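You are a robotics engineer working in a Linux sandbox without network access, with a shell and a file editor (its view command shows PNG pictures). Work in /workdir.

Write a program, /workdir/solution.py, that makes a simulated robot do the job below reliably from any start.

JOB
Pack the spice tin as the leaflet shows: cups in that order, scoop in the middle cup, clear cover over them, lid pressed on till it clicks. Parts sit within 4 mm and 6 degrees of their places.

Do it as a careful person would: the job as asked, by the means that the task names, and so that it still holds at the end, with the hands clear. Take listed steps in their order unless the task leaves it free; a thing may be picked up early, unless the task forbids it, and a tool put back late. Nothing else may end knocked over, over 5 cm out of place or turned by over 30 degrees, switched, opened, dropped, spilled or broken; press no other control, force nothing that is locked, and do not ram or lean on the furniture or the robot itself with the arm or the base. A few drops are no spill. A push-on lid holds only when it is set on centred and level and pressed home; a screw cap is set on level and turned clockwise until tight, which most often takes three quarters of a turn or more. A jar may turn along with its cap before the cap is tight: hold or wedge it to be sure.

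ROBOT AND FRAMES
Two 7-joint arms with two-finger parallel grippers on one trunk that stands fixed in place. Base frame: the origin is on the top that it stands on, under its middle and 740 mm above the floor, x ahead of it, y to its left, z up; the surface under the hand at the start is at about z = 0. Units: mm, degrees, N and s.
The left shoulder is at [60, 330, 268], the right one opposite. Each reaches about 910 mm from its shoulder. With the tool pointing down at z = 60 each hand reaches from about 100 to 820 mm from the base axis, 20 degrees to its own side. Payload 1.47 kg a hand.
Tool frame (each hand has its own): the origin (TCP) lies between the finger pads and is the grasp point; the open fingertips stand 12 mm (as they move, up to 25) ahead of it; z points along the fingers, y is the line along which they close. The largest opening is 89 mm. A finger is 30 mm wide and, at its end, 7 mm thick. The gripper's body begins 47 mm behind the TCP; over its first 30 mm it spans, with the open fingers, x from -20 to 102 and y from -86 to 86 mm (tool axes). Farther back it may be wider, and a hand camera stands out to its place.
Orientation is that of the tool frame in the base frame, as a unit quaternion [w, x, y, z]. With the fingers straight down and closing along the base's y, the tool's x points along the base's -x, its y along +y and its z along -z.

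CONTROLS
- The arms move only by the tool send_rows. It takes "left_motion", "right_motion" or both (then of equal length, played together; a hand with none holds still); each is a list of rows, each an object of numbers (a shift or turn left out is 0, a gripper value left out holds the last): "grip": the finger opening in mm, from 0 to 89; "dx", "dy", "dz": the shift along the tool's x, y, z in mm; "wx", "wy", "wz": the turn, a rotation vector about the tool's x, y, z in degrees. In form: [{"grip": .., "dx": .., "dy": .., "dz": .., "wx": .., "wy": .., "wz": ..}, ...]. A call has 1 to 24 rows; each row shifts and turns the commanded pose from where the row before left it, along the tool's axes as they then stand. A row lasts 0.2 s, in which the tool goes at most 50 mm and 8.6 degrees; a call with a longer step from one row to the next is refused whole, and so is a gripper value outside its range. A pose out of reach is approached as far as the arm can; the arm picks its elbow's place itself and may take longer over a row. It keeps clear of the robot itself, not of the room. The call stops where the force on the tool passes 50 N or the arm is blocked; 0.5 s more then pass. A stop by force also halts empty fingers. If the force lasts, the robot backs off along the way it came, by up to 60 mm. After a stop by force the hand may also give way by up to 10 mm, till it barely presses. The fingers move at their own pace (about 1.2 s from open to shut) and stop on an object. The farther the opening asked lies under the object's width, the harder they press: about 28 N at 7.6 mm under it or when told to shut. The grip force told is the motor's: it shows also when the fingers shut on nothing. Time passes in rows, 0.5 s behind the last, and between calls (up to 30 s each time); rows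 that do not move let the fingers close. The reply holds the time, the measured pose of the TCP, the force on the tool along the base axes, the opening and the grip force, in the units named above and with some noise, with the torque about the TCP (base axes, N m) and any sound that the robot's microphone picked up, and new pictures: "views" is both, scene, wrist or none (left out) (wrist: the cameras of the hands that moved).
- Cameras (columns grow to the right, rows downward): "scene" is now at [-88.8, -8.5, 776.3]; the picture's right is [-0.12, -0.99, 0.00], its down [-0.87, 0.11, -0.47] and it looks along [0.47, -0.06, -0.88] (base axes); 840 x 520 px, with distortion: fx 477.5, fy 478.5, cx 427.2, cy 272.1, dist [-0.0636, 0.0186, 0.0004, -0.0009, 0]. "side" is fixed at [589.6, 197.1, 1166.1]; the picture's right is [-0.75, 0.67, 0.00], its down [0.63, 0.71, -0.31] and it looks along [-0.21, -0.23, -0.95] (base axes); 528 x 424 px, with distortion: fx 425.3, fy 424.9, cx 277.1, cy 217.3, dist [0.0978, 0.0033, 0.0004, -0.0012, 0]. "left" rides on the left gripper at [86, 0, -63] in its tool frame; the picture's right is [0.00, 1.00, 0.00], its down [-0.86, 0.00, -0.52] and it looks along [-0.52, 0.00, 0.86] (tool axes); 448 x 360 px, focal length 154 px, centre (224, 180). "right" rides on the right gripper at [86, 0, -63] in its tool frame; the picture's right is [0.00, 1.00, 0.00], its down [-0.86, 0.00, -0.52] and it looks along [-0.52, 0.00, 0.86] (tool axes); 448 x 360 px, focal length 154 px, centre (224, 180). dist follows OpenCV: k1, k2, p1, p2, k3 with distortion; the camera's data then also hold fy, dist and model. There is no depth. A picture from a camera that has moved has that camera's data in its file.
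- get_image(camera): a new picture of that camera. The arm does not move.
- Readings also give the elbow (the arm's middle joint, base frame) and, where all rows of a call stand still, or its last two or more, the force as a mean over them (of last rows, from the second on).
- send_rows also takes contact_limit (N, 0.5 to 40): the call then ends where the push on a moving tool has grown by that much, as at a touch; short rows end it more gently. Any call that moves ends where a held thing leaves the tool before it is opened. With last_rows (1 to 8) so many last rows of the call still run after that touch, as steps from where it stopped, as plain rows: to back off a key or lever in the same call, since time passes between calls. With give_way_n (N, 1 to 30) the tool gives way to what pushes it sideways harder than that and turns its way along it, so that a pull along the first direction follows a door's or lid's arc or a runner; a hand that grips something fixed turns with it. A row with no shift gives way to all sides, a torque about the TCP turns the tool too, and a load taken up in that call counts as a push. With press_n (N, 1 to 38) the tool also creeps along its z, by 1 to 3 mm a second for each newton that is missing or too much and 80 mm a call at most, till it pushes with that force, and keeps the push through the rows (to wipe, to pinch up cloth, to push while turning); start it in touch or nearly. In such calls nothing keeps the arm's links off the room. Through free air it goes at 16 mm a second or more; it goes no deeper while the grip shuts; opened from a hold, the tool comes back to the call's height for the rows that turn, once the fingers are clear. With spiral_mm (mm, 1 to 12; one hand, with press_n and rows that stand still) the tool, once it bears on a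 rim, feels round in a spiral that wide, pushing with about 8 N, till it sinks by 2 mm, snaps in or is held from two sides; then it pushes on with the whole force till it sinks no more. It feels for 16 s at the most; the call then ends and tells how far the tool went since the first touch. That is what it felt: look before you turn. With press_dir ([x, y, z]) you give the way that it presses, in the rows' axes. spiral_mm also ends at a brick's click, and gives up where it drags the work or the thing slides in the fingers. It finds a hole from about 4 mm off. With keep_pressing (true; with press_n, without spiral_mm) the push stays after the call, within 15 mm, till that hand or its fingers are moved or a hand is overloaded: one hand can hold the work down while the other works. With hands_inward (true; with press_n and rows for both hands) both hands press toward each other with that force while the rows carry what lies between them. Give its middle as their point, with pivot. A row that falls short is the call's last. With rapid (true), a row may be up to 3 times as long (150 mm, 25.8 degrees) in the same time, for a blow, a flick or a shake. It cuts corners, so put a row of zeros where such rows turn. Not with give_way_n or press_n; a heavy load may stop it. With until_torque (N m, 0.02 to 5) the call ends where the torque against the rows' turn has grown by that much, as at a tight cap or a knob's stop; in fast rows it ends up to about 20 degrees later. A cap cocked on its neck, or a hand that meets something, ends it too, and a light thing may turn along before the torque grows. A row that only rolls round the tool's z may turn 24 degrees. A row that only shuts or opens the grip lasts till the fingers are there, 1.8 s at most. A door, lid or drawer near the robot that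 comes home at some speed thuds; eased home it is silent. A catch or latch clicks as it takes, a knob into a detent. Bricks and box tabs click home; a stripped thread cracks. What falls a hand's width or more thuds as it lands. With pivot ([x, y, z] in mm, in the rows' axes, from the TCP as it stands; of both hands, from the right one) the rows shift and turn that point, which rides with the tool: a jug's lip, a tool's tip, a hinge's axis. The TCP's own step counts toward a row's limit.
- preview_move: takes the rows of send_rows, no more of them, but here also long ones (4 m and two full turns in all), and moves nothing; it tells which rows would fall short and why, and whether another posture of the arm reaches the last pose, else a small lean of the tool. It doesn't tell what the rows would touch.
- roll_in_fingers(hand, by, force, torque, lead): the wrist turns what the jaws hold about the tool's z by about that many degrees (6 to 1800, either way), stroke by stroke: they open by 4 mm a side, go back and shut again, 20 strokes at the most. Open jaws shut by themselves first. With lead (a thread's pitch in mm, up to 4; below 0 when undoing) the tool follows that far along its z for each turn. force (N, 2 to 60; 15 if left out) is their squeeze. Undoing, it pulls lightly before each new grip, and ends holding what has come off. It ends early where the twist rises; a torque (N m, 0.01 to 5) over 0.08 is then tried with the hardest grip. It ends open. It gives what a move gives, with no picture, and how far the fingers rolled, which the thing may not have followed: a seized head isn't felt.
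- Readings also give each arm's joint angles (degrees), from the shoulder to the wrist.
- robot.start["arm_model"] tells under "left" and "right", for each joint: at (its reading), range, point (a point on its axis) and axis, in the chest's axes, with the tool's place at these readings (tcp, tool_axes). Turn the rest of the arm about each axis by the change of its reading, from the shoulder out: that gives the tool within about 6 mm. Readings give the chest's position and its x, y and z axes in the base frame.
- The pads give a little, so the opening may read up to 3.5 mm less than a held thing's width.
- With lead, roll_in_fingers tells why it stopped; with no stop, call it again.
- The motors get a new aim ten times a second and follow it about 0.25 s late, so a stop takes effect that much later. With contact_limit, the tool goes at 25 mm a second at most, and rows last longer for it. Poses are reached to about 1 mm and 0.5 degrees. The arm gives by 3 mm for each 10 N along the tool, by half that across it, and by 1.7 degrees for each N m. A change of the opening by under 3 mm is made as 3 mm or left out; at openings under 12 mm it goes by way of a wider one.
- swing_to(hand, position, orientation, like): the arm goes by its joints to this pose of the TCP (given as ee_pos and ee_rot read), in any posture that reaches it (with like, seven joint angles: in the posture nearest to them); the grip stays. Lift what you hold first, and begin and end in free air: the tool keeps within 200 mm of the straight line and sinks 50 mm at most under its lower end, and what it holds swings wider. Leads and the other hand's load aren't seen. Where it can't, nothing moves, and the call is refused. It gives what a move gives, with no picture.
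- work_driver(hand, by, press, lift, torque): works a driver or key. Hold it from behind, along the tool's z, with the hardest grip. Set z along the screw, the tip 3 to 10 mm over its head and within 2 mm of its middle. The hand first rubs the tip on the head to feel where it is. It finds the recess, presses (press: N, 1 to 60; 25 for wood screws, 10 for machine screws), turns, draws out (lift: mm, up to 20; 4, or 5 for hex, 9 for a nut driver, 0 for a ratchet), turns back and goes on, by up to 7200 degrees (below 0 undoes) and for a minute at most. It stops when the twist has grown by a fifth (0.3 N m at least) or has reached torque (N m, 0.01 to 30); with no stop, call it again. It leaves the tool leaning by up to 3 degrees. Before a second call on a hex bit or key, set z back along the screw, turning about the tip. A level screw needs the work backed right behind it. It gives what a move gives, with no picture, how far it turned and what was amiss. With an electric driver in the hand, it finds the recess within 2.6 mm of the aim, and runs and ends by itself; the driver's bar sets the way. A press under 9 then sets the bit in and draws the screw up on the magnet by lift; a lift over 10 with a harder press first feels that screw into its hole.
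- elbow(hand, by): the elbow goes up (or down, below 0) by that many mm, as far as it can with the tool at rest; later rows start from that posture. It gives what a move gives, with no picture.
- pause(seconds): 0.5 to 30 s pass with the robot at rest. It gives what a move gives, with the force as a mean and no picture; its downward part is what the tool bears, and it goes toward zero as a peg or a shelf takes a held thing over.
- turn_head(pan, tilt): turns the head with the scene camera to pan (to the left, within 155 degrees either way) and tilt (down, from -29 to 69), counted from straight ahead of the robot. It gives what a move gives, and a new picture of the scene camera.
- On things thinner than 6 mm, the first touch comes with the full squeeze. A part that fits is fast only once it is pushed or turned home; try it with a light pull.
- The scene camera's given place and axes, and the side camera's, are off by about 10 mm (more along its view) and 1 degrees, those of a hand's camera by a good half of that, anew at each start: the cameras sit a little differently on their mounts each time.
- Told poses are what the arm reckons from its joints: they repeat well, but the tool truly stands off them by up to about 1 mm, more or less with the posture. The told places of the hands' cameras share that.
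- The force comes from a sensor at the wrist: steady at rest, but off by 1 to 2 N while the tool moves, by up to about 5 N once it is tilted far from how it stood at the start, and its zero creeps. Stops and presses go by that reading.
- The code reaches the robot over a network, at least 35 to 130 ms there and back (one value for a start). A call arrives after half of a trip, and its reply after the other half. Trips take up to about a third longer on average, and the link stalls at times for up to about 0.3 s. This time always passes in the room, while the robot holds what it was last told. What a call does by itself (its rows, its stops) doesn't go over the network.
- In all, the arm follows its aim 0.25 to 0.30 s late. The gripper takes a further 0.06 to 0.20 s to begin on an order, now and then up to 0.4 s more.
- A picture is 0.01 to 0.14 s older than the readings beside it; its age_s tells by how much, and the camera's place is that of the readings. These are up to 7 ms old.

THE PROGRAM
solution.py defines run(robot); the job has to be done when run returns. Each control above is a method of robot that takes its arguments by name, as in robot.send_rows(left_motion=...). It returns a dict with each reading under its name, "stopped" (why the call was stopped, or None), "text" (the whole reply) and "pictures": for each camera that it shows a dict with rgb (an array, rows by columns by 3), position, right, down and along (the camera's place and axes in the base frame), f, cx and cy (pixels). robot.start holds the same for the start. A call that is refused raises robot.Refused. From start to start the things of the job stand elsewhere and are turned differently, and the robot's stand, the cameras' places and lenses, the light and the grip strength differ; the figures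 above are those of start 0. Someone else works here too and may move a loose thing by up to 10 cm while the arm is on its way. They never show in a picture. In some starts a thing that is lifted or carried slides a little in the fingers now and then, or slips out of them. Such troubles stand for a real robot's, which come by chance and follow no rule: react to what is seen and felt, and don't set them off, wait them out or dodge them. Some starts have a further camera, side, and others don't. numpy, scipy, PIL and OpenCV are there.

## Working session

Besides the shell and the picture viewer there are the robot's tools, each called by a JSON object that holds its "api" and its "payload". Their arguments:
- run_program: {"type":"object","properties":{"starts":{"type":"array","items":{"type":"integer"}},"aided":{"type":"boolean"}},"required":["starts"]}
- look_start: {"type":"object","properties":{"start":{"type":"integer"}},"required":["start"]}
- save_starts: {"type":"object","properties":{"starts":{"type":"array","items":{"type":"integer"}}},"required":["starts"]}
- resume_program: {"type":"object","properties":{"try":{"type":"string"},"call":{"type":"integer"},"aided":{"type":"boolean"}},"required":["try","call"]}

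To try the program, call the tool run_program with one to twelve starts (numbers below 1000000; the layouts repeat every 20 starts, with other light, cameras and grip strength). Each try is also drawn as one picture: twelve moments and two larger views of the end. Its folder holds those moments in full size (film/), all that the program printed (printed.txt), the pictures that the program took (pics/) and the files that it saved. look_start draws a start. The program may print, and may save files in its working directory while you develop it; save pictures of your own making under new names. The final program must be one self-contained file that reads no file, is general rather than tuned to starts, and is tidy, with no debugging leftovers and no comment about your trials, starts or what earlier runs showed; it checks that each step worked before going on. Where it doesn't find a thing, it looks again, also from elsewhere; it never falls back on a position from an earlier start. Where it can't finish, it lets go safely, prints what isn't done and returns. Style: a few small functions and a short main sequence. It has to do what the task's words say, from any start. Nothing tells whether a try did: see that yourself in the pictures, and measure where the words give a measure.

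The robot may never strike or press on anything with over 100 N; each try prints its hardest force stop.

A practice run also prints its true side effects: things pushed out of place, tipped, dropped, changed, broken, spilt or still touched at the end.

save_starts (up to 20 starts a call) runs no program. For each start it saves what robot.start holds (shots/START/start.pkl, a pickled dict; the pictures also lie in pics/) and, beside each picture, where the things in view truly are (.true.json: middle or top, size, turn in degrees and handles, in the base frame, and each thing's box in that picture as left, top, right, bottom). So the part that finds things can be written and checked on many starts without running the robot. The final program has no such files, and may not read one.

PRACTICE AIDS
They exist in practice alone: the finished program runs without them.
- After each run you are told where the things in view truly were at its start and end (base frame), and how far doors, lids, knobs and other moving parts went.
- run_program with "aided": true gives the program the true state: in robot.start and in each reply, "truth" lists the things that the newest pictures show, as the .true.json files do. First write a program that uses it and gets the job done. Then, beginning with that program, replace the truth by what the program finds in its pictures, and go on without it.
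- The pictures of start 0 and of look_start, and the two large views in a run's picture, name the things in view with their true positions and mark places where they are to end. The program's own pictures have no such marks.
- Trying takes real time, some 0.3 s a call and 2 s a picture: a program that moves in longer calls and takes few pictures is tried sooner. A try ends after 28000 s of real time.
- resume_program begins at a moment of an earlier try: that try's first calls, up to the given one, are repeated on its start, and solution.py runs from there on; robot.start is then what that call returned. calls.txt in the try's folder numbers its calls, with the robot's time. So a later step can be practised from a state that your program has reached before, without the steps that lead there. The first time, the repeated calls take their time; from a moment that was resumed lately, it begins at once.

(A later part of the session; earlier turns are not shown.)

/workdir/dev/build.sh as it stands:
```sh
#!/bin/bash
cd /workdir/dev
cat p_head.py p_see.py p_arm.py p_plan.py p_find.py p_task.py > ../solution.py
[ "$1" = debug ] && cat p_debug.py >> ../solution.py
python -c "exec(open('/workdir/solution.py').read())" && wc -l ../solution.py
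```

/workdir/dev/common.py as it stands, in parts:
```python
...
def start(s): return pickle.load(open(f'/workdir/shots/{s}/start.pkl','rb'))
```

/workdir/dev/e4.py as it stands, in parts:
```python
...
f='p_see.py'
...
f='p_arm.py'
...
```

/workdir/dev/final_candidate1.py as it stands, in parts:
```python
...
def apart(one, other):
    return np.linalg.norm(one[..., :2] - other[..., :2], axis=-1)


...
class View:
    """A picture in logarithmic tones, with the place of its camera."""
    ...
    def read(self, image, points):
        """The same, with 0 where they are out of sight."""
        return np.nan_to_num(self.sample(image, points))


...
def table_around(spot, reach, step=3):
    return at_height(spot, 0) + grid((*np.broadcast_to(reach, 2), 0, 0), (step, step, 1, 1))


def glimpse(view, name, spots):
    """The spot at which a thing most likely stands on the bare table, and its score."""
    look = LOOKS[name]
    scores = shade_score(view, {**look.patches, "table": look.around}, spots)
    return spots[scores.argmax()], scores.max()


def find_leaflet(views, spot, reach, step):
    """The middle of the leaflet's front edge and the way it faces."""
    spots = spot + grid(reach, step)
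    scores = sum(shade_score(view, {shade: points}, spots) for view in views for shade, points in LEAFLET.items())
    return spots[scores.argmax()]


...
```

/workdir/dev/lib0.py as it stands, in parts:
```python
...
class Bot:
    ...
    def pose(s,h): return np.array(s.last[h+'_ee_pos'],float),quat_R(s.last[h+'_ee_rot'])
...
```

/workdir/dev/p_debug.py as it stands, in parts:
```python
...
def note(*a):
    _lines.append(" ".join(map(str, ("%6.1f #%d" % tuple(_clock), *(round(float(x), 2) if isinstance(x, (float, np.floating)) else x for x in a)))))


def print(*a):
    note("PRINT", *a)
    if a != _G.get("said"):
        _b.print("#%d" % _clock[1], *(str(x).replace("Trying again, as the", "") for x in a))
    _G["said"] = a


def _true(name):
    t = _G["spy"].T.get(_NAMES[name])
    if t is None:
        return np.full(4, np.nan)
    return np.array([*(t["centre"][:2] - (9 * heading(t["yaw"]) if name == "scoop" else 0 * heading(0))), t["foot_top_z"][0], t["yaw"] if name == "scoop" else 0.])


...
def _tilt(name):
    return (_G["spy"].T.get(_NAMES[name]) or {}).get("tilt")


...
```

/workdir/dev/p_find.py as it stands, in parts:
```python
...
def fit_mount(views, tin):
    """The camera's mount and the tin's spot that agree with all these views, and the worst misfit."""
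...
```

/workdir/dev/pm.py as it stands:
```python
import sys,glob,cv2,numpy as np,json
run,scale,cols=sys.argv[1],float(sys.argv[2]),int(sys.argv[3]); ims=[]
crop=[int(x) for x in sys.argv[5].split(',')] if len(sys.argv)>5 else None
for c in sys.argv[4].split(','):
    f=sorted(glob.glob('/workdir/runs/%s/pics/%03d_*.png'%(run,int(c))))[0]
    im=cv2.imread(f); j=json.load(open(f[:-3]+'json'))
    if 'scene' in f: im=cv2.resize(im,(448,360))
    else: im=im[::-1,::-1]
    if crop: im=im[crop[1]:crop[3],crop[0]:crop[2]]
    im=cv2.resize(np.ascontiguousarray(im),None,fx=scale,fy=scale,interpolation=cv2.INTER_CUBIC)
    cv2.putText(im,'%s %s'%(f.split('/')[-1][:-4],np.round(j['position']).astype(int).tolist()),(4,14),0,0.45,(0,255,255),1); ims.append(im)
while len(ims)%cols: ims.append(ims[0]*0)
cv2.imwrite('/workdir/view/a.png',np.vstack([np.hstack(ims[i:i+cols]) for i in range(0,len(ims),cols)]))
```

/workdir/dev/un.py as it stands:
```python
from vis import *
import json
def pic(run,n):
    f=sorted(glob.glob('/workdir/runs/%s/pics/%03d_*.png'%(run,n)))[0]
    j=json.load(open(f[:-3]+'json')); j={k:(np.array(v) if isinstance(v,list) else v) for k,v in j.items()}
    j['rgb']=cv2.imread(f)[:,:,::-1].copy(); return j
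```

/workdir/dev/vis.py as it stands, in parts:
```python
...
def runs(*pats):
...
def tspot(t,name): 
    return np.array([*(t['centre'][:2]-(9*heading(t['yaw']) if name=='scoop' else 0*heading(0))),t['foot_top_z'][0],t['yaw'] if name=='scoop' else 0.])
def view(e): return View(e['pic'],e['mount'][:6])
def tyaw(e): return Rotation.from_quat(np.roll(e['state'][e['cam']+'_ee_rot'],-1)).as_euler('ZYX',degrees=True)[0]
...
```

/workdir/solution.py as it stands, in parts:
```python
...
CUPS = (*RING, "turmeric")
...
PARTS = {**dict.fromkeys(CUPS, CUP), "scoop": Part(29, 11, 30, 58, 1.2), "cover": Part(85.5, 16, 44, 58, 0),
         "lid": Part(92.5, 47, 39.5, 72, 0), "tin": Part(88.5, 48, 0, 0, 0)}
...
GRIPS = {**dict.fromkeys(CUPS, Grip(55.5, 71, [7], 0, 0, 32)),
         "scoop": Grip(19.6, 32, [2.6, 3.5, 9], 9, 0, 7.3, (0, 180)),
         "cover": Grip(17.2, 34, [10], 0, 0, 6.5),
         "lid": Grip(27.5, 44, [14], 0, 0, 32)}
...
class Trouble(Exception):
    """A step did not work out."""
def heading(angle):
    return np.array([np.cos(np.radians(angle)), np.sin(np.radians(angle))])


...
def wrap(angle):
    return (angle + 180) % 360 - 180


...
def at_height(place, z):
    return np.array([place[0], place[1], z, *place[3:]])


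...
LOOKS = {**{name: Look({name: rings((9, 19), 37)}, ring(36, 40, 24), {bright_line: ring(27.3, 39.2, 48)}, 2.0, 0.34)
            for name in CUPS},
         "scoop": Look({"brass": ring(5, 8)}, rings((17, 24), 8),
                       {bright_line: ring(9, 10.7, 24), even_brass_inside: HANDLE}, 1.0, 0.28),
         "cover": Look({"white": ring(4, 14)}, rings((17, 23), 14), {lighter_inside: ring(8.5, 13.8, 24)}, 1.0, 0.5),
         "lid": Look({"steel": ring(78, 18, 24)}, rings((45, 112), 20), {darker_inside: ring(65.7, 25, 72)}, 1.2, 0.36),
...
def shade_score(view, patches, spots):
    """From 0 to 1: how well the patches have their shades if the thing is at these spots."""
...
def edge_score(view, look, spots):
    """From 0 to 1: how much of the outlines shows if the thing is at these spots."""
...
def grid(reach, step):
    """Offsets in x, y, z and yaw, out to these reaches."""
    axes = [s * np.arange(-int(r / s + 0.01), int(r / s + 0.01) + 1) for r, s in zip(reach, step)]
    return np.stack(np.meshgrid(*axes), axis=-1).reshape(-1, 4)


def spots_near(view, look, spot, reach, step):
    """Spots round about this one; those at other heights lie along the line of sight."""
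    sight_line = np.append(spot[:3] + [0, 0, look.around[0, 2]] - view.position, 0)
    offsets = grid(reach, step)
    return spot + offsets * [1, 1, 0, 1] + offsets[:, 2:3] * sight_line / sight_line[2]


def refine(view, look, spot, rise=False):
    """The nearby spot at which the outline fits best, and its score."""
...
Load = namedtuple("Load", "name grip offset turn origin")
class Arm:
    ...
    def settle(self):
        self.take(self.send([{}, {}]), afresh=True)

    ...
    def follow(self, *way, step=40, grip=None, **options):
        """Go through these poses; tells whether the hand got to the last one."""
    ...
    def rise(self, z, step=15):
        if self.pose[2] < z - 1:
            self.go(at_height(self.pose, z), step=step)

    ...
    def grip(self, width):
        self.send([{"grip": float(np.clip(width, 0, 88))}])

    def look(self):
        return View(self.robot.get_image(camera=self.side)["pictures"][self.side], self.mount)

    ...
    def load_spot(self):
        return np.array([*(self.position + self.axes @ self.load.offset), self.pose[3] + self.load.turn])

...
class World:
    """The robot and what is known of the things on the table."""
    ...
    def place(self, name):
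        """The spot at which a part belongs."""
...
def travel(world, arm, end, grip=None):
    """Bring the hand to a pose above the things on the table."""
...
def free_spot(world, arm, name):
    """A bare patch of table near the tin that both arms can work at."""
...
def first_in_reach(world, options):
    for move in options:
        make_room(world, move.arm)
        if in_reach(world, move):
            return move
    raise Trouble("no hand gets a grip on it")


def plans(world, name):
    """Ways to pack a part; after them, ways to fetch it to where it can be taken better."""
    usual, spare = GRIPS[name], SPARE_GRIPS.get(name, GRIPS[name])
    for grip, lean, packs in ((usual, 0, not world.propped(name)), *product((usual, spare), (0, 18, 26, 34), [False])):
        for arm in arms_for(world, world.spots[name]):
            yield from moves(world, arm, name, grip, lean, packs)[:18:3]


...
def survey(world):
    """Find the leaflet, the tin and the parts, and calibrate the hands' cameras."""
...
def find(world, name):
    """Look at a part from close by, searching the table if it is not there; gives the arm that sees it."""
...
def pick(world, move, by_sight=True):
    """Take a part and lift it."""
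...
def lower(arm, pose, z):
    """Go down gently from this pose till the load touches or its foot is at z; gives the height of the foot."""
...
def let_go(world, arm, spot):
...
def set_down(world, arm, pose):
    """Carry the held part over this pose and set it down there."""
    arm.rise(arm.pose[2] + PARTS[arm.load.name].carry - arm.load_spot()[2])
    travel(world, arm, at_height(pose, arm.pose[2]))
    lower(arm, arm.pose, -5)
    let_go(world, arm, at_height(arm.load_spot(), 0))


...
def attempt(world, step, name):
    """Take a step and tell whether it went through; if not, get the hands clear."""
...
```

View /workdir/view/a.png

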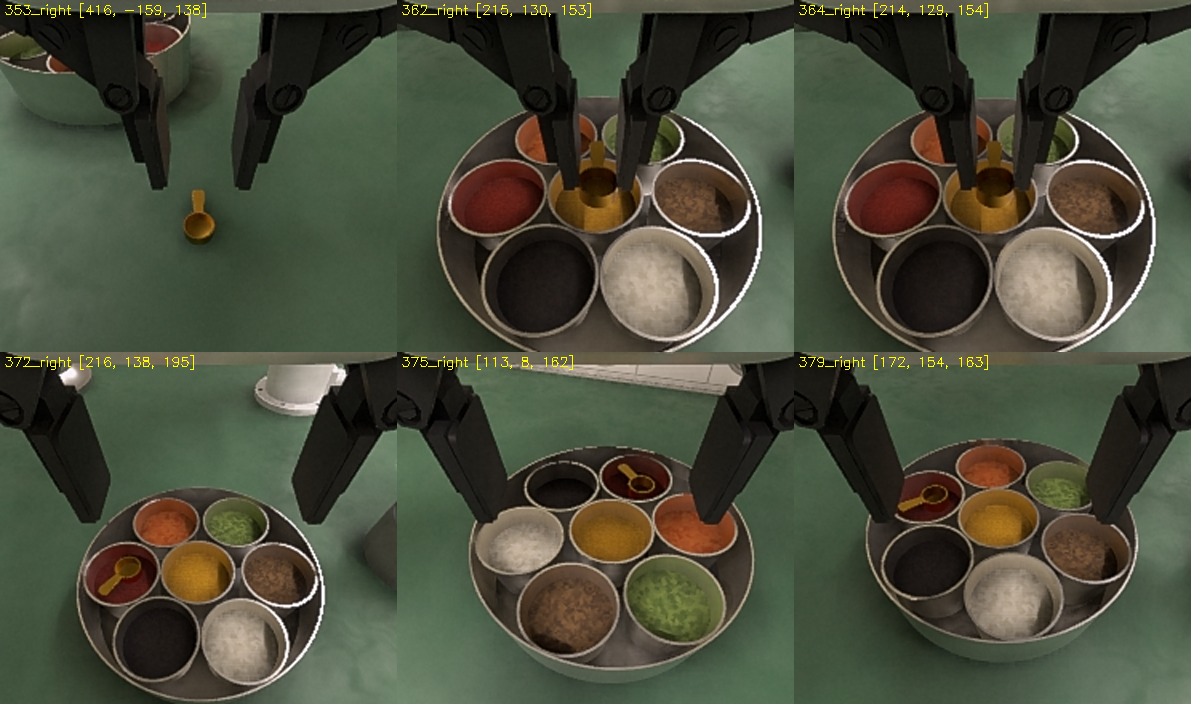

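```bash
cd /workdir && cat runs/064_start151/printed.txt | head -5; ls runs/064_start151/pics | grep png | awk -F_ '$1>=470 && $1<=530' | tr '\n' ' '; python dev/pm.py 064_start151 5 2 477,484 170,90,280,190; cp view/a.png view/b.png;  python dev/pm.py 064_start151 3 2 501,512 40,60,408,200;  python - <<'E'
import cv2,numpy as np
a=cv2.imread('/workdir/view/a.png');b=cv2.imread('/workdir/view/b.png')
h=a.shape[1]//2
a=np.vstack([a[:,:h],a[:,h:]]); W=max(a.shape[1],b.shape[1])
pad=lambda x:np.pad(x,((0,0),(0,W-x.shape[1]),(0,0)))
cv2.imwrite('/workdir/view/a.png',np.vstack([pad(b),pad(a)]))
E
```

```text
Trying again, as the turmeric has left the fingers.
Trying again, as the turmeric has been moved.
Trying again, as the scoop is nowhere to be seen.
Trying again, as the scoop is nowhere to be seen.
Trying again, as the scoop is nowhere to be seen.
471_right.png 475_right.png 477_right.png 484_right.png 486_right.png 501_right.png 510_scene.png 511_left.png 512_right.png 515_left.png 518_left.png 521_left.png 530_right.png 
```

View /workdir/view/a.png

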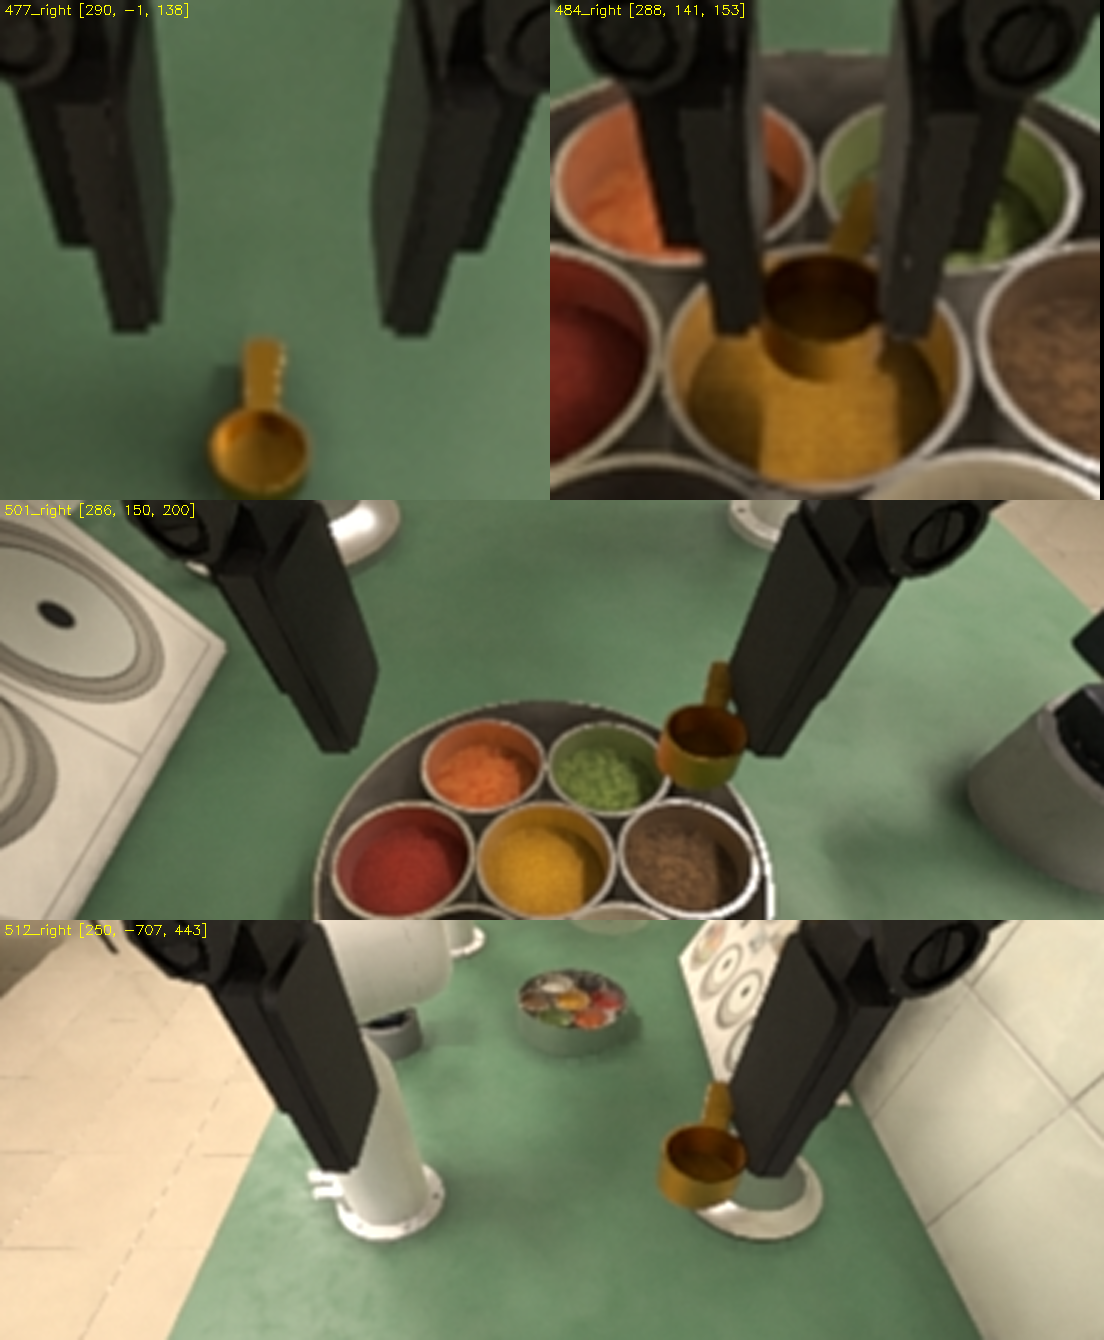

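```bash
cd /workdir && for r in runs/048_* runs/054_* runs/055_* runs/056_* runs/062_* runs/064_*; do echo -n "$(basename $r):$(grep -c 'left the fing' $r/printed.txt) "; done; echo; grep -n -A14 "PLAN scoop" runs/062_start131/notes.txt | cut -c1-170; grep -n -A14 "PLAN scoop" runs/054_start82/notes.txt | cut -c1-170; grep -n -A34 "PLAN scoop" runs/055_start102/notes.txt | cut -c1-170
```

```text
048_start72:0 048_start81:0 048_start82:2 048_start83:0 048_start84:0 048_start85:1 048_start86:0 048_start87:0 048_start88:0 048_start89:0 048_start90:0 048_start91:0 054_start100:0 054_start104:0 054_start82:0 054_start86:1 054_start92:1 054_start93:0 054_start94:0 054_start95:0 054_start96:0 054_start97:2 054_start98:1 054_start99:1 055_start101:0 055_start102:0 055_start103:0 055_start105:0 055_start106:0 055_start107:1 055_start108:1 055_start109:1 055_start110:0 055_start111:0 055_start112:0 055_start113:2 056_start102:1 056_start110:0 056_start114:0 056_start115:2 056_start116:4 056_start117:0 056_start118:0 056_start119:0 056_start120:1 056_start122:1 056_start124:0 056_start130:0 062_start131:0 062_start132:0 062_start133:0 062_start134:0 062_start135:1 062_start136:1 062_start137:4 062_start138:3 062_start139:3 062_start140:0 062_start141:0 062_start142:0 064_start143:0 064_start144:1 064_start145:0 064_start146:0 064_start147:0 064_start148:0 064_start149:3 064_start150:4 064_start151:1 064_start152:0 064_start153:2 064_start154:0 
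278: 456.8 #358 PLAN scoop right 19.6 [311.2 -82.7  32.3 101.    0. ] [290.1  55.8  90.3  90.    0. ] packs
279- 463.6 #361   follow right [311.2 -82.7 110.  101.    0. ]  miss [-0.3 -0.3  0.3] 32.5
280- 463.6 #362 sight scoop True [ 308.7  -73.8    0.  -437.9] err [0.6 0.4 0.  0.1] tilt 0
281- 465.1 #363   follow right [310.6 -82.6  75.  102.1   0. ]  miss [-0.2 -0.2 -0.4] 32.5
282- 465.1 #364 sight scoop True [ 308.8  -74.1    0.  -437.5] err [0.7 0.1 0.  0.5] tilt 0
283- 466.5 #365   follow right [310.7 -82.9  75.  102.5   0. ]  miss [-0.2  0.2 -0.1] 32.5
284- 469.1 #366   follow right [310.7 -82.9  32.3 102.5   0. ]  miss [0.4 0.1 0.5] 32.5
285- 470.4 #367   grip 7.6 19.7
286- 472.0 #368   follow right [310.7 -82.9  90.3 102.5   0. ]  miss [ 0.4 -0.2  0.2] 19.7
287- 474.1 #370   follow right [290.1  55.8  90.3  90.    0. ]  miss [-0.7  0.7  0.4] 19.7
288- 474.1 #371   tin tin (array([ 0.3, -0.3,  0. ,  0. ]), array([-0.6, -0.2,  0. ,  0. ])) 0
289- 475.2 #372   follow right [289.7  55.5  90.3  90.    0. ]  miss [-0.2 -0.6 -0.7] 19.7
290- 475.2 #373   tin tin (array([1., 0., 0., 0.]), array([0.7, 0.3, 0. , 0. ])) 0
291- 478.5 #374   follow right [290.   55.6  64.1  90.    0. ]  miss [ 0.4 -0.1 -0.1] 19.7
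292- 478.5 #374 lower scoop 31.2 31.1 [0.9, -0.2, 0.0] [0.03, 0.13, -0.01]
234: 342.5 #284 PLAN scoop right 19.6 [378.2 -21.4  32.3 -80.5   0. ] [340.3 202.2  90.3  90.    0. ] packs
235- 344.8 #286   follow right [378.2 -21.4 110.  -80.5   0. ]  miss [ 0.6  0.1 -0.1] 35.5
236- 344.8 #287 sight scoop True [378.9 -30.4   0.   99.2] err [-0.9  1.4  0.  -1.8] tilt 0
237- 346.4 #288   follow right [377.4 -21.5  75.  -80.8   0. ]  miss [ 0.3 -0.3  0.4] 35.5
238- 346.4 #289 sight scoop True [378.8 -30.3   0.   98.5] err [-0.9  1.5  0.  -2.5] tilt 0
239- 347.7 #290   follow right [377.5 -21.4  75.  -81.5   0. ]  miss [-0.5  0.3 -0.4] 35.5
240- 350.4 #291   follow right [377.5 -21.4  32.3 -81.5   0. ]  miss [ 0.4 -0.6  0.7] 35.5
241- 351.9 #292   grip 7.6 19.6
242- 353.5 #293   follow right [377.5 -21.4  90.3 -81.5   0. ]  miss [0.  0.4 0.2] 19.6
243- 360.7 #296   follow right [340.3 202.2  90.3  90.    0. ]  miss [-0.4  0.3  0.3] 19.2
244- 361.8 #298   tin tin (array([-0.3,  0.7,  0. ,  0. ]), array([-0.9, -0.7,  0. ,  0. ])) 0
245- 363.0 #299   follow right [339.9 201.2  90.3  90.    0. ]  miss [-0.5  0.2  0. ] 19.2
246- 363.0 #300   tin tin (array([-0.3,  0.8,  0. ,  0. ]), array([0.1, 0.1, 0. , 0. ])) 0
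247- 366.4 #301   follow right [340.  201.4  64.2  90.    0. ]  miss [ 0.2 -0.2  0. ] 19.2
248- 366.4 #301 lower scoop 31.2 31.22 [-0.1, 0.1, -0.1] [-0.02, -0.02, 0.01]
238: 351.8 #292 PLAN scoop right 19.6 [375.7 -22.8  32.3 -80.    0. ] [339.7 200.4  90.3  90.    0. ] packs
239- 353.6 #294   follow right [375.7 -22.8 110.  -80.    0. ]  miss [0.  0.  0.5] 35.6
240- 353.6 #295 sight scoop True [377.9 -31.9   0.  101.2] err [-1.8 -0.   0.   0.2] tilt 0
241- 355.1 #296   follow right [376.2 -23.1  75.  -78.8   0. ]  miss [-0.3 -0.  -0.2] 35.6
242- 355.1 #297 sight scoop True [377.9 -32.1   0.  101.2] err [-1.9 -0.2  0.   0.2] tilt 0
243- 356.5 #298   follow right [376.1 -23.2  75.  -78.8   0. ]  miss [-0.2  0.  -0.2] 35.6
244- 359.2 #299   follow right [376.1 -23.2  32.3 -78.8   0. ]  miss [-0.  -0.3  0.3] 35.6
245- 360.6 #300   grip 7.6 19.7
246- 362.3 #301   follow right [376.1 -23.2  90.3 -78.8   0. ]  miss [0.6 0.1 0.9] 19.7
247- 369.5 #304   follow right [339.7 200.4  90.3  90.    0. ]  miss [-0.1  0.2 -0.6] 19.7
248- 370.5 #306   tin tin (array([-0.1, -0.7,  0. ,  0. ]), array([ 0.4, -1.2,  0. ,  0. ])) 0
249- 371.7 #307   follow right [340.  199.1  90.3  90.    0. ]  miss [-0.1 -0.6  0.2] 19.7
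250- 371.7 #308   tin tin (array([-0.3, -0.5,  0. ,  0. ]), array([-0.2,  0.1,  0. ,  0. ])) 0
251- 375.1 #309   follow right [340.1 199.1  63.8  90.    0. ]  miss [0.2 0.8 0.5] 19.7
252- 375.1 #309 lower scoop 31.2 31.73 [0.1, 0.1, 0.3] [-0.02, 0.02, -0.01]
253- 376.1 #310   grip 22.3 22.7
254- 379.0 #312   follow right [340.3 199.9 110.   89.8  -0.1]  miss [-0.2 -0.2  0. ] 22.7
255- 380.3 #313   follow right [340.3 199.9 150.   89.8  -0.1]  miss [ 0.4 -0.5  0. ] 22.7
256- 387.7 #316   follow right [ 250. -620.  380.  -90.    0.]  miss [ 1.1  0.2 -0.7] 22.7
257- 388.8 #317   follow right [ 250. -620.  380.  -90.    0.]  miss [ 0.  -0.2  0.3] 22.7
258- 393.5 #319   swung right [-54.9, -24.6, -1.3, 115.8, -0.5, 88.5, 33.9]
259- 400.9 #322   follow right [340.  207.8 137.3  89.8   0. ]  miss [ 0.1  0.  -1. ] 87.5
260- 402.5 #324   tin tin (array([-0.4, -0.5,  0. ,  0. ]), array([-0.1,  0.1,  0. ,  0. ])) 0
261- 402.5 #324 FALLEN scoop True [287.3 187.1  27.7 -68.2] [289.4 188.7  30.  -59. ] 12
262- 402.5 #324 sight scoop True [287.3 187.1  27.7 -68.2] err [-2.1 -1.6 -2.3 -9.2] tilt 12 off place [-52.6 -20.7  -2.3  21.8]
263- 410.6 #326   follow right [287.3 187.1 137.3  89.8   0. ]  miss [-0.4  0.4  0.1] 87.5
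264- 410.6 #327   tin tin (array([-0.6,  0. ,  0. ,  0. ]), array([-0.2,  0.5,  0. ,  0. ])) 0
265- 410.6 #327 sight scoop True [288.  187.9  27.7 -63.3] err [-1.4 -0.8 -2.3 -4.3] tilt 12 off place [-51.8 -20.1  -2.3  26.7]
266- 410.6 #327 PRINT Trying again, as no hand gets a grip on it.
267- 413.1 #329   grip 97.5 87.5
268- 414.1 #330   follow right [287.  187.6 137.3  89.9   0. ]  miss [0. 0. 0.] 87.5
269- 415.5 #332   follow right [288.  187.9 137.3  89.9   0. ]  miss [ 0.4 -0.1  0.1] 87.5
270- 415.5 #333   tin tin (array([-0.4, -0. ,  0. ,  0. ]), array([ 0.2, -0.1,  0. ,  0. ])) 0
271- 415.5 #333 sight scoop True [288.2 187.7  27.7 -62. ] err [-1.2 -1.  -2.3 -3. ] tilt 12 off place [-51.8 -20.3  -2.3  28. ]
272- 415.5 #333 PRINT Trying again, as no hand gets a grip on it.
```

```bash
cd /workdir; cat dev/x_res.py | cut -c1-300; cat dev/x_one.py; cat dev/mkres.py; grep -n "" runs/064_start151/calls.txt | sed -n '428,460p' | cut -d: -f2
```

```text
_STATES = {601.1: {'spots': {'tin': [342.14353472503535, -0.9586090873038127, 0.0, 0.0], 'lentil': [371.3535347250353, -52.76506980490905, 4.0, 0.0], 'fennel': [313.04853472503527, -50.355069804909036, 4.0, 0.0], 'cumin': [285.1535347250353, 0.30139091269619456, 4.0, 0.0], 'urad': [313.9285347250353


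def _run(robot):
    robot.start["arm_model"] = {"left": {"point": [[60, 330, 0]]}, "right": {"point": [[60, -330, 0]]}}
    state = _STATES[min(_STATES, key=lambda t: abs(t - robot.start["t"]))]
    world = World(robot)
    world.spots, world.leaflet = {k: np.array(v) for k, v in state["spots"].items()}, np.array(state["leaflet"])
    world.packed = {name for name in ORDER[:-1] if world.in_place(name)}
    for arm in world.arms:
        arm.mount = np.array(state["mounts"][arm.side])
        arm.parked = apart(arm.pose, arm.rest) < 20
    resumed(world)


_STATES = {0: _STATES[529.1]}


def resumed(world):
    world.spots["scoop"] = np.array([378., -35, 0, 0])
    attempt(world, turn_up, "scoop")
    for k in range(2):
        find(world, "scoop")
        move = first_in_reach(world, (m for m in plans(world, "scoop") if not m.packs))
        pick(world, move)
        arm = move.arm
        tin = world.spots["tin"]
        # lay it against the wall, handle along the wall
        out = bearing(arm.load_spot()[:2] - tin[:2])
        pose = np.array([*(tin[:2] + 116 * heading(out)), 90, lined_up(arm.pose[3], out + 90 - arm.load.turn), 0])
        set_down(world, arm, pose)
        spot = at_height(world.spots["scoop"], 0); spot[3] = out
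        for _, start in stances(world, arm, ["scoop"], spot, Grip(14, 14, [], 32, 0, 4, (90, 270)))[:1]:
            travel(world, arm, hover(start), grip=14)
            arm.go(start, step=5)
            arm.follow(start - [*(25 * heading(out)), 0, 0, 0], step=2, contact_limit=1.5)
            arm.rise(110)
        arm.look()
        print("LAID", _tilt("scoop"), round(float(apart(_true("scoop"), tin))), any(plans(world, "scoop")))
        attempt(world, turn_up, "scoop")
# mkres.py run:call ... -> x_res.py (world state for resume_program)
from vis import *
out={}
for a in sys.argv[1:]:
    r,c=a.split(':'); c=int(c)
    for b,L in runs(r):
        e=[e for e in L if e['call']>c][0]
        mounts={cam:[x['used'].tolist() for x in L if x['cam']==cam and x['call']<=e['call']][-1] for cam in('left','right')}
        for cam in mounts:
            later=[x['used'].tolist() for x in L if x['cam']==cam and x['used'].any()]
            if later: mounts[cam]=later[-1]
        lf=e['T']['leaflet']; yaw=lf['yaw']+90
        t=float([l.split()[1] for l in open('/workdir/runs/%s/calls.txt'%b) if l.split()[0]==str(c)][0])
        out[t]=dict(spots={k:v.tolist() for k,v in e['spots'].items()},mounts=mounts,leaflet=[*(np.array(lf['centre'][:2])-FRONT*heading(yaw)).tolist(),0,yaw] if (FRONT:=103) else 0)
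open('/workdir/dev/x_res.py','w').write('''

_STATES = %r


def _run(robot):
    robot.start["arm_model"] = {"left": {"point": [[60, 330, 0]]}, "right": {"point": [[60, -330, 0]]}}
    state = _STATES[min(_STATES, key=lambda t: abs(t - robot.start["t"]))]
    world = World(robot)
    world.spots, world.leaflet = {k: np.array(v) for k, v in state["spots"].items()}, np.array(state["leaflet"])
    world.packed = {name for name in ORDER[:-1] if world.in_place(name)}
    for arm in world.arms:
        arm.mount = np.array(state["mounts"][arm.side])
        arm.parked = apart(arm.pose, arm.rest) < 20
    resumed(world)
'''%out)
print({t:s['leaflet'] for t,s in out.items()})
428 533.5 s get_image
429 533.8 s preview_move
430 533.8 s preview_move
431 535.8 s send_rows
432 535.9 s get_image
433 537.3 s send_rows
434 537.3 s get_image
435 538.5 s send_rows
436 541.1 s send_rows
437 542.5 s send_rows
438 544.0 s send_rows
439 544.1 s preview_move
440 546.1 s send_rows
441 546.1 s get_image
442 547.1 s send_rows
443 547.1 s get_image
444 550.4 s send_rows
445 551.5 s send_rows
446 552.5 s send_rows
447 553.5 s send_rows
448 554.7 s send_rows
449 555.7 s send_rows
450 556.7 s send_rows
451 557.8 s send_rows
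452 558.8 s send_rows
453 559.8 s send_rows
454 561.3 s send_rows
455 561.4 s preview_move
456 562.6 s send_rows
457 562.6 s get_image
458 573.6 s send_rows
459 573.6 s preview_move
460 579.0 s send_rows
```

```bash
cd /workdir/dev && cat > mkun.py <<'E'
# mkun.py RUN -> mounts of an unaided run, from its calibration pictures
from un import *
exec(open('/workdir/dev/p_arm.py').read()+open('/workdir/dev/p_plan.py').read()+open('/workdir/dev/p_find.py').read())
run=sys.argv[1]; fs=sorted(os.path.basename(f) for f in glob.glob('/workdir/runs/%s/pics/*.png'%run))[:24]; print(fs)
sc=View(pic(run,int([f for f in fs if 'scene' in f][1][:3])))
tin=glimpse(sc,'tin',table_around(np.array([350,0,0,0]),(320,850),4))[0]; print(tin)
print('leaflet',find_leaflet([sc],np.array([520,0,0,0]),(120,400,0,15),(6,8,1,3)))
for cam in ('left','right'):
    vs=[View(pic(run,int(f[:3]))) for f in fs if cam in f and int(f[:3])>0]
    vs=[v for v in vs if apart(v.position,tin)<200][:5]
    print(cam,len(vs),[np.round(x,3).tolist() for x in fit_mount(vs,tin)])
E
python mkun.py 064_start151; python mkun.py 064_start143; python mkun.py 064_start144
```

```text
['000_left.png', '000_right.png', '000_scene.png', '000_side.png', '009_scene.png', '010_scene.png', '015_left.png', '018_left.png', '022_left.png', '025_left.png', '028_left.png', '041_right.png', '044_right.png', '048_right.png', '051_right.png', '054_right.png', '063_scene.png', '064_left.png', '065_right.png', '070_left.png', '084_right.png', '087_right.png', '095_right.png', '097_right.png']
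[274  60   0   0]
leaflet [490  72   0   0]
left 5 [[6.702, -1.415, -16.63, -0.172, -0.184, -0.316], [287.177, 54.873, 0.0, 0.0], 0.513]
right 5 [[1.474, -0.477, -3.259, 0.032, -0.69, -0.365], [287.787, 55.053, 0.0, 0.0], 0.711]
['000_left.png', '000_right.png', '000_scene.png', '000_side.png', '009_scene.png', '010_scene.png', '015_left.png', '018_left.png', '022_left.png', '025_left.png', '029_left.png', '041_right.png', '044_right.png', '048_right.png', '051_right.png', '055_right.png', '063_scene.png', '064_left.png', '068_left.png', '072_left.png', '074_left.png', '094_left.png', '099_left.png', '1001_left.png']
[266  20   0   0]
leaflet [544  80   0  -3]
['000_left.png', '000_right.png', '000_scene.png', '000_side.png', '009_scene.png', '010_scene.png', '015_left.png', '018_left.png', '022_left.png', '025_left.png', '029_left.png', '041_right.png', '044_right.png', '048_right.png', '052_right.png', '055_right.png', '064_scene.png', '065_left.png', '069_left.png', '074_left.png', '076_left.png', '085_left.png', '087_left.png', '110_left.png']
[226  48   0   0]
leaflet [550 128   0   6]
left 5 [[3.616, -0.124, 13.105, 0.404, -0.283, -0.111], [214.036, 42.077, 0.0, 0.0], 0.794]
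right 5 [[1.412, 1.373, -6.233, 0.247, -0.052, 0.111], [213.371, 41.975, 0.0, 0.0], 0.26]Traceback (most recent call last):
  File "/workdir/dev/mkun.py", line 9, in <module>
    vs=[View(pic(run,int(f[:3]))) for f in fs if cam in f and int(f[:3])>0]
             ~~~^^^^^^^^^^^^^^^^
  File "/workdir/dev/un.py", line 4, in pic
    f=sorted(glob.glob('/workdir/runs/%s/pics/%03d_*.png'%(run,n)))[0]
      ~~~~~~~~~~~~~~~~~~~~~~~~~~~~~~~~~~~~~~~~~~~~~~~~~~~~~~~~~~~~~^^^
IndexError: list index out of range
```

```bash
cd /workdir/dev && sed -i 's/fs=sorted(os.path.basename(f) for f in glob.glob(.\/workdir\/runs\/%s\/pics\/\*.png.%run))/fs=sorted(os.path.basename(f) for f in glob.glob("\/workdir\/runs\/%s\/pics\/???_*.png"%run))/' mkun.py && python mkun.py 064_start143 | tail -2; cat > x_un.py <<'E'


_UN = {546: ([490, 72, 0, 0], [6.702, -1.415, -16.63, -0.172, -0.184, -0.316], [1.474, -0.477, -3.259, 0.032, -0.69, -0.365]),
       425: ([550, 128, 0, 6], [3.616, -0.124, 13.105, 0.404, -0.283, -0.111], [1.412, 1.373, -6.233, 0.247, -0.052, 0.111])}


def _run(robot):
    robot.start["arm_model"] = {"left": {"point": [[60, 330, 0]]}, "right": {"point": [[60, -330, 0]]}}
    leaflet, *mounts = _UN[min(_UN, key=lambda t: abs(t - robot.start["t"]))]
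    world = World(robot)
    robot.get_image(camera="scene"), robot.get_image(camera="right"), robot.get_image(camera="left")
    world.spots, world.leaflet = {name: _true(name) for name in PARTS}, np.array(leaflet, float)
    for name, spot in world.spots.items():
        if np.isnan(spot).any():
            world.spots[name] = np.array([400., 900, 0, 0])
            print("unseen", name)
    world.packed = set(CUPS)
    for arm, mount in zip(world.arms, mounts):
        arm.mount = np.array(mount)
        arm.parked = apart(arm.pose, arm.rest) < 20
    resumed(world)
E
cat > x_hang.py <<'E'


def _show(arm, what):
    arm.look()
    print(what, "w", arm.width, "true", _true("scoop"), "tilt", _tilt("scoop"), "hand", arm.position)


def _hangs(arm):
    arm.grip(13)
    _show(arm, "felt")
    return arm.width > 16


def resumed(world):
    arm = world.arms[1]
    load = arm.load = Load("scoop", GRIPS["scoop"], np.array([9, 0, 32.3]), -180, arm.pose.copy())
    _show(arm, "start")
    lower(arm, arm.pose, 31.2)
    let_go(world, arm, world.place("scoop"))
    _show(arm, "released")
    if not _hangs(arm):
        return
    arm.load = load
    goal = np.array([*free_spot(world, arm, "scoop")[:2], 90, 90, 0])
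    set_down(world, arm, goal)
    _show(arm, "set down")
    if not _hangs(arm):
        return
    for z in (30, 28, 26):
        arm.load = load
        lower(arm, arm.pose, -5)
        arm.grip(32)
        arm.settle()
        arm.follow(at_height(arm.pose, z), step=2.5, contact_limit=5)
        _show(arm, "pressed %d" % z)
        arm.rise(80)
        if not _hangs(arm):
            return
E
./build.sh debug; cat x_un.py x_hang.py >> ../solution.py
cat > s56.py <<'E'
# collect in-cup scoop views and empty turmeric views
from vis import *
import pickle
out=[]
for b,L in runs('030*','031*','033*','048*','054*','055*','056*','062*'):
    for e in L:
        T=e['T']
        if e['cam'] not in('left','right') or not all(k in T for k in('scoop','tin','turmeric')): continue
        cup=T['turmeric']; s=T['scoop']; p=np.array(e['state'][e['cam']+'_ee_pos']); w=e['state'][e['cam']+'_width']
        if NAMES['turmeric'] not in e['truth'] or abs(cup['foot_top_z'][0]-4)>1 or np.hypot(*np.subtract(cup['centre'],T['tin']['centre'])[:2])>6: continue
        if w<80 or np.hypot(*(p[:2]-cup['centre'][:2]))>60 or p[2]>150: continue
        if 'cover' in T and T['cover']['foot_top_z'][0]>20: continue
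        inside=28<s['foot_top_z'][0]<32 and np.hypot(*np.subtract(s['centre'],cup['centre'])[:2])<15 and s['tilt']<5
        if not inside and np.hypot(*np.subtract(s['centre'],cup['centre'])[:2])<40: continue
        out.append(dict(run=b,call=e['call'],pic=e['pic'],mount=e['mount'],inside=inside,scoop=tspot(s,'scoop'),cup=tspot(cup,'turmeric'),p=p,yaw=tyaw(e),cam=e['cam']))
pickle.dump(out,open('/workdir/dev/incup.pkl','wb')); print(len(out),sum(e['inside'] for e in out))
E
nohup python s56.py > s56.out 2>&1 &
```

```text
left 5 [[-1.48, 0.625, -2.74, 0.163, 0.004, 0.344], [266.593, 1.452, 0.0, 0.0], 0.333]
right 5 [[-4.216, 4.196, 10.194, -0.423, 0.006, 0.687], [266.071, 1.559, 0.0, 0.0], 1.241]
1388 ../solution.py
```

{"api": "resume_program", "payload": {"try": "064_start151", "call": 443, "aided": true}}

```text
start 151: the program ran to its end; ended at 554 s after 5 calls; force stops 0; side effects: none; picture: runs/065_start151/film.png
truly, at the start (base frame, mm): round spice tin middle [289.0, 56.0, 24.0], turned -87.0 degrees; turmeric cup middle [126.0, -86.0, 20.0], turned 67.0 degrees; chilli powder cup middle [135.0, 123.0, 20.0], turned 114.0 degrees; mustard seed cup middle [190.0, -209.0, 20.0], turned -155.0 degrees; urad dal cup middle [44.0, 193.0, 20.0], turned -83.0 degrees; cumin seed cup middle [262.0, -364.0, 20.0], turned -59.0 degrees; fennel seed cup middle [443.0, 200.0, 20.0], turned -105.0 degrees; red lentil cup middle [264.0, 328.0, 20.0], turned -153.0 degrees; brass spice scoop middle [310.0, -83.0, 6.0], turned -78.0 degrees; clear inner cover middle [377.0, 470.0, 8.0], turned 0.0 degrees; spice tin lid middle [508.0, -295.0, 24.0], turned -100.0 degrees; leaflet middle [603.0, 76.0, 133.0], turned -90.0 degrees
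truly, at the end (base frame, mm): round spice tin middle [289.0, 56.0, 24.0], turned -87.0 degrees; turmeric cup middle [140.0, -80.0, 20.0], turned 62.0 degrees; chilli powder cup middle [345.0, 55.0, 24.0], turned 114.0 degrees; mustard seed cup middle [318.0, 107.0, 24.0], turned -154.0 degrees; urad dal cup middle [261.0, 104.0, 24.0], turned -86.0 degrees; cumin seed cup middle [231.0, 55.0, 24.0], turned -57.0 degrees; fennel seed cup middle [260.0, 7.0, 24.0], turned -104.0 degrees; red lentil cup middle [317.0, 6.0, 24.0], turned -153.0 degrees; brass spice scoop middle [374.0, -158.0, 6.0], turned -80.0 degrees; clear inner cover middle [377.0, 470.0, 8.0], turned 0.0 degrees; spice tin lid middle [508.0, -295.0, 24.0], turned -100.0 degrees; leaflet middle [603.0, 76.0, 133.0], turned -90.0 degrees
#4 start w 8.0 true [ 372.4 -149.1    0.   -80. ] tilt 0 hand [285.8  56.1  90. ]
#5 Traceback (most recent call last):
  File "solution.py", line 1379, in run
    _run(spy)
    ~~~~^^^^^
  File "solution.py", line 1409, in _run
    resumed(world)
    ~~~~~~~^^^^^^^
  File "solution.py", line 1427, in resumed
    lower(arm, arm.pose, 31.2)
    ~~~~~^^^^^^^^^^^^^^^^^^^^^
  File "solution.py", line 1331, in new
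    r = old(*a, **k)
  File "solution.py", line 1047, in lower
    arm.check_load()
    ~~~~~~~~~~~~~~^^
  File "solution.py", line 483, in check_load
    raise Trouble(f"the {self.load.name} has left the fingers")
<run_path>.Trouble: the scoop has left the fingers

END t 554 cpu 1.0
```

```bash
cd /workdir/dev && cat s56.out; cat > x_hang.py <<'E'


def _state(arm):
    arm.look()
    t = _true("scoop")
    return round(float(wrap(2 * (t[3] - arm.pose[3])) / 2)), round(float(t[2]), 1), _tilt("scoop"), arm.width


def _hangs(arm, what):
    before = _state(arm)
    arm.grip(13)
    print(what, "hangs" if arm.width > 16 else "free", before, arm.width)
    return arm.width > 16


def _carry(world, name):
    find(world, name)
    move = first_in_reach(world, (m for m in plans(world, name) if not m.packs))
    pick(world, move)
    arm = move.arm
    lifted = _state(arm)
    travel(world, arm, at_height(world.spots["tin"], 0)[[0, 1, 2, 3, 3]] * [1, 1, 0, 0, 0] * 0.3 + 0.7 * move.over * [1, 1, 0, 0, 0] + move.over * [0, 0, 1, 1, 1])
    travel(world, arm, move.over)
    state = _state(arm)
    note("CARRIED", lifted, state)
    if abs(state[0]) < 7:
        return set_down(world, arm, move.over)
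    print("TURNED", lifted, state)
    load = arm.load
    lower(arm, arm.pose, 1.6)
    let_go(world, arm, at_height(arm.load_spot(), 0))
    if not _hangs(arm, "loose release"):
        return
    arm.load = load
    lower(arm, arm.pose, -5)
    let_go(world, arm, at_height(arm.load_spot(), 0))
    if not _hangs(arm, "touch release"):
        return
    for z, r in ((29.5, 0), (27, 0), (27, 6)):
        arm.load = load
        lower(arm, arm.pose, -5)
        arm.load = None
        arm.grip(40)
        arm.settle()
        arm.follow(at_height(arm.pose, z), step=2.5, contact_limit=5)
        note("PRESSED", _state(arm), arm.reply[arm.side + "_ft_force"])
        if r:
            arm.follow(*(arm.pose + [*(r * heading(a)), 0, 0, 0] for a in range(0, 361, 45)), step=3)
        arm.rise(80)
        if not _hangs(arm, "pressed %d %d" % (z, r)):
            return
    arm.load = load
    raise Trouble("stuck")


def _run(robot):
    world = World(robot)
    survey(world)
    for k in range(8):
        if not attempt(world, _carry, "scoop"):
            attempt(world, turn_up, "scoop")


def _report():
    pass
E
./build.sh debug; cat x_hang.py >> ../solution.py
cat > s57.py <<'E'
from vis import *
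import pickle
D=pickle.load(open('incup.pkl','rb')); look=LOOKS['scoop']; R=[]
for e in D:
    v=View(e['pic'],e['mount'][:6]); spot=np.array([e['cup'][0],e['cup'][1]+9,30,-90.])
    spots=spots_near(v,look,spot,(10,10,0,0),(1.5,1.5,4,1)); sh=shade_score(v,look.patches,spots); spots,sh=spots[sh>.25],sh[sh>.25]
    if not len(spots): R.append((e['run'],e['call'],e['inside'],e['p'][2],0,0,0,0)); continue
    turns=grid((0,0,0,175),(1,1,1,10)); S=(spots[:,None]+turns).reshape(-1,4); sc=edge_score(v,look,S)*np.sqrt(sh).repeat(len(turns)); s,score=refine(v,look,S[sc.argmax()])
    R.append((e['run'],e['call'],e['inside'],e['p'][2],score,apart(s,e['scoop']),wrap(s[3]-e['scoop'][3]),wrap(e['yaw'])))
pickle.dump(R,open('s57.pkl','wb'))
for inside in (0,1):
  for low in (0,1):
    r=[x for x in R if x[2]==inside and (x[3]<100)==low]
    if r: print('inside',inside,'low',low,len(r),np.percentile([x[4] for x in r],[0,2,5,10,25,50,75,90,95,100]))
for x in R:
    if x[2] and (x[4]<.33 or x[5]>3 or abs(x[6])>6): print(x[0],x[1],np.array(x[3:]))
E
nohup python s57.py > s57.out 2>&1 &
```

```text
347 269
1388 ../solution.py
```

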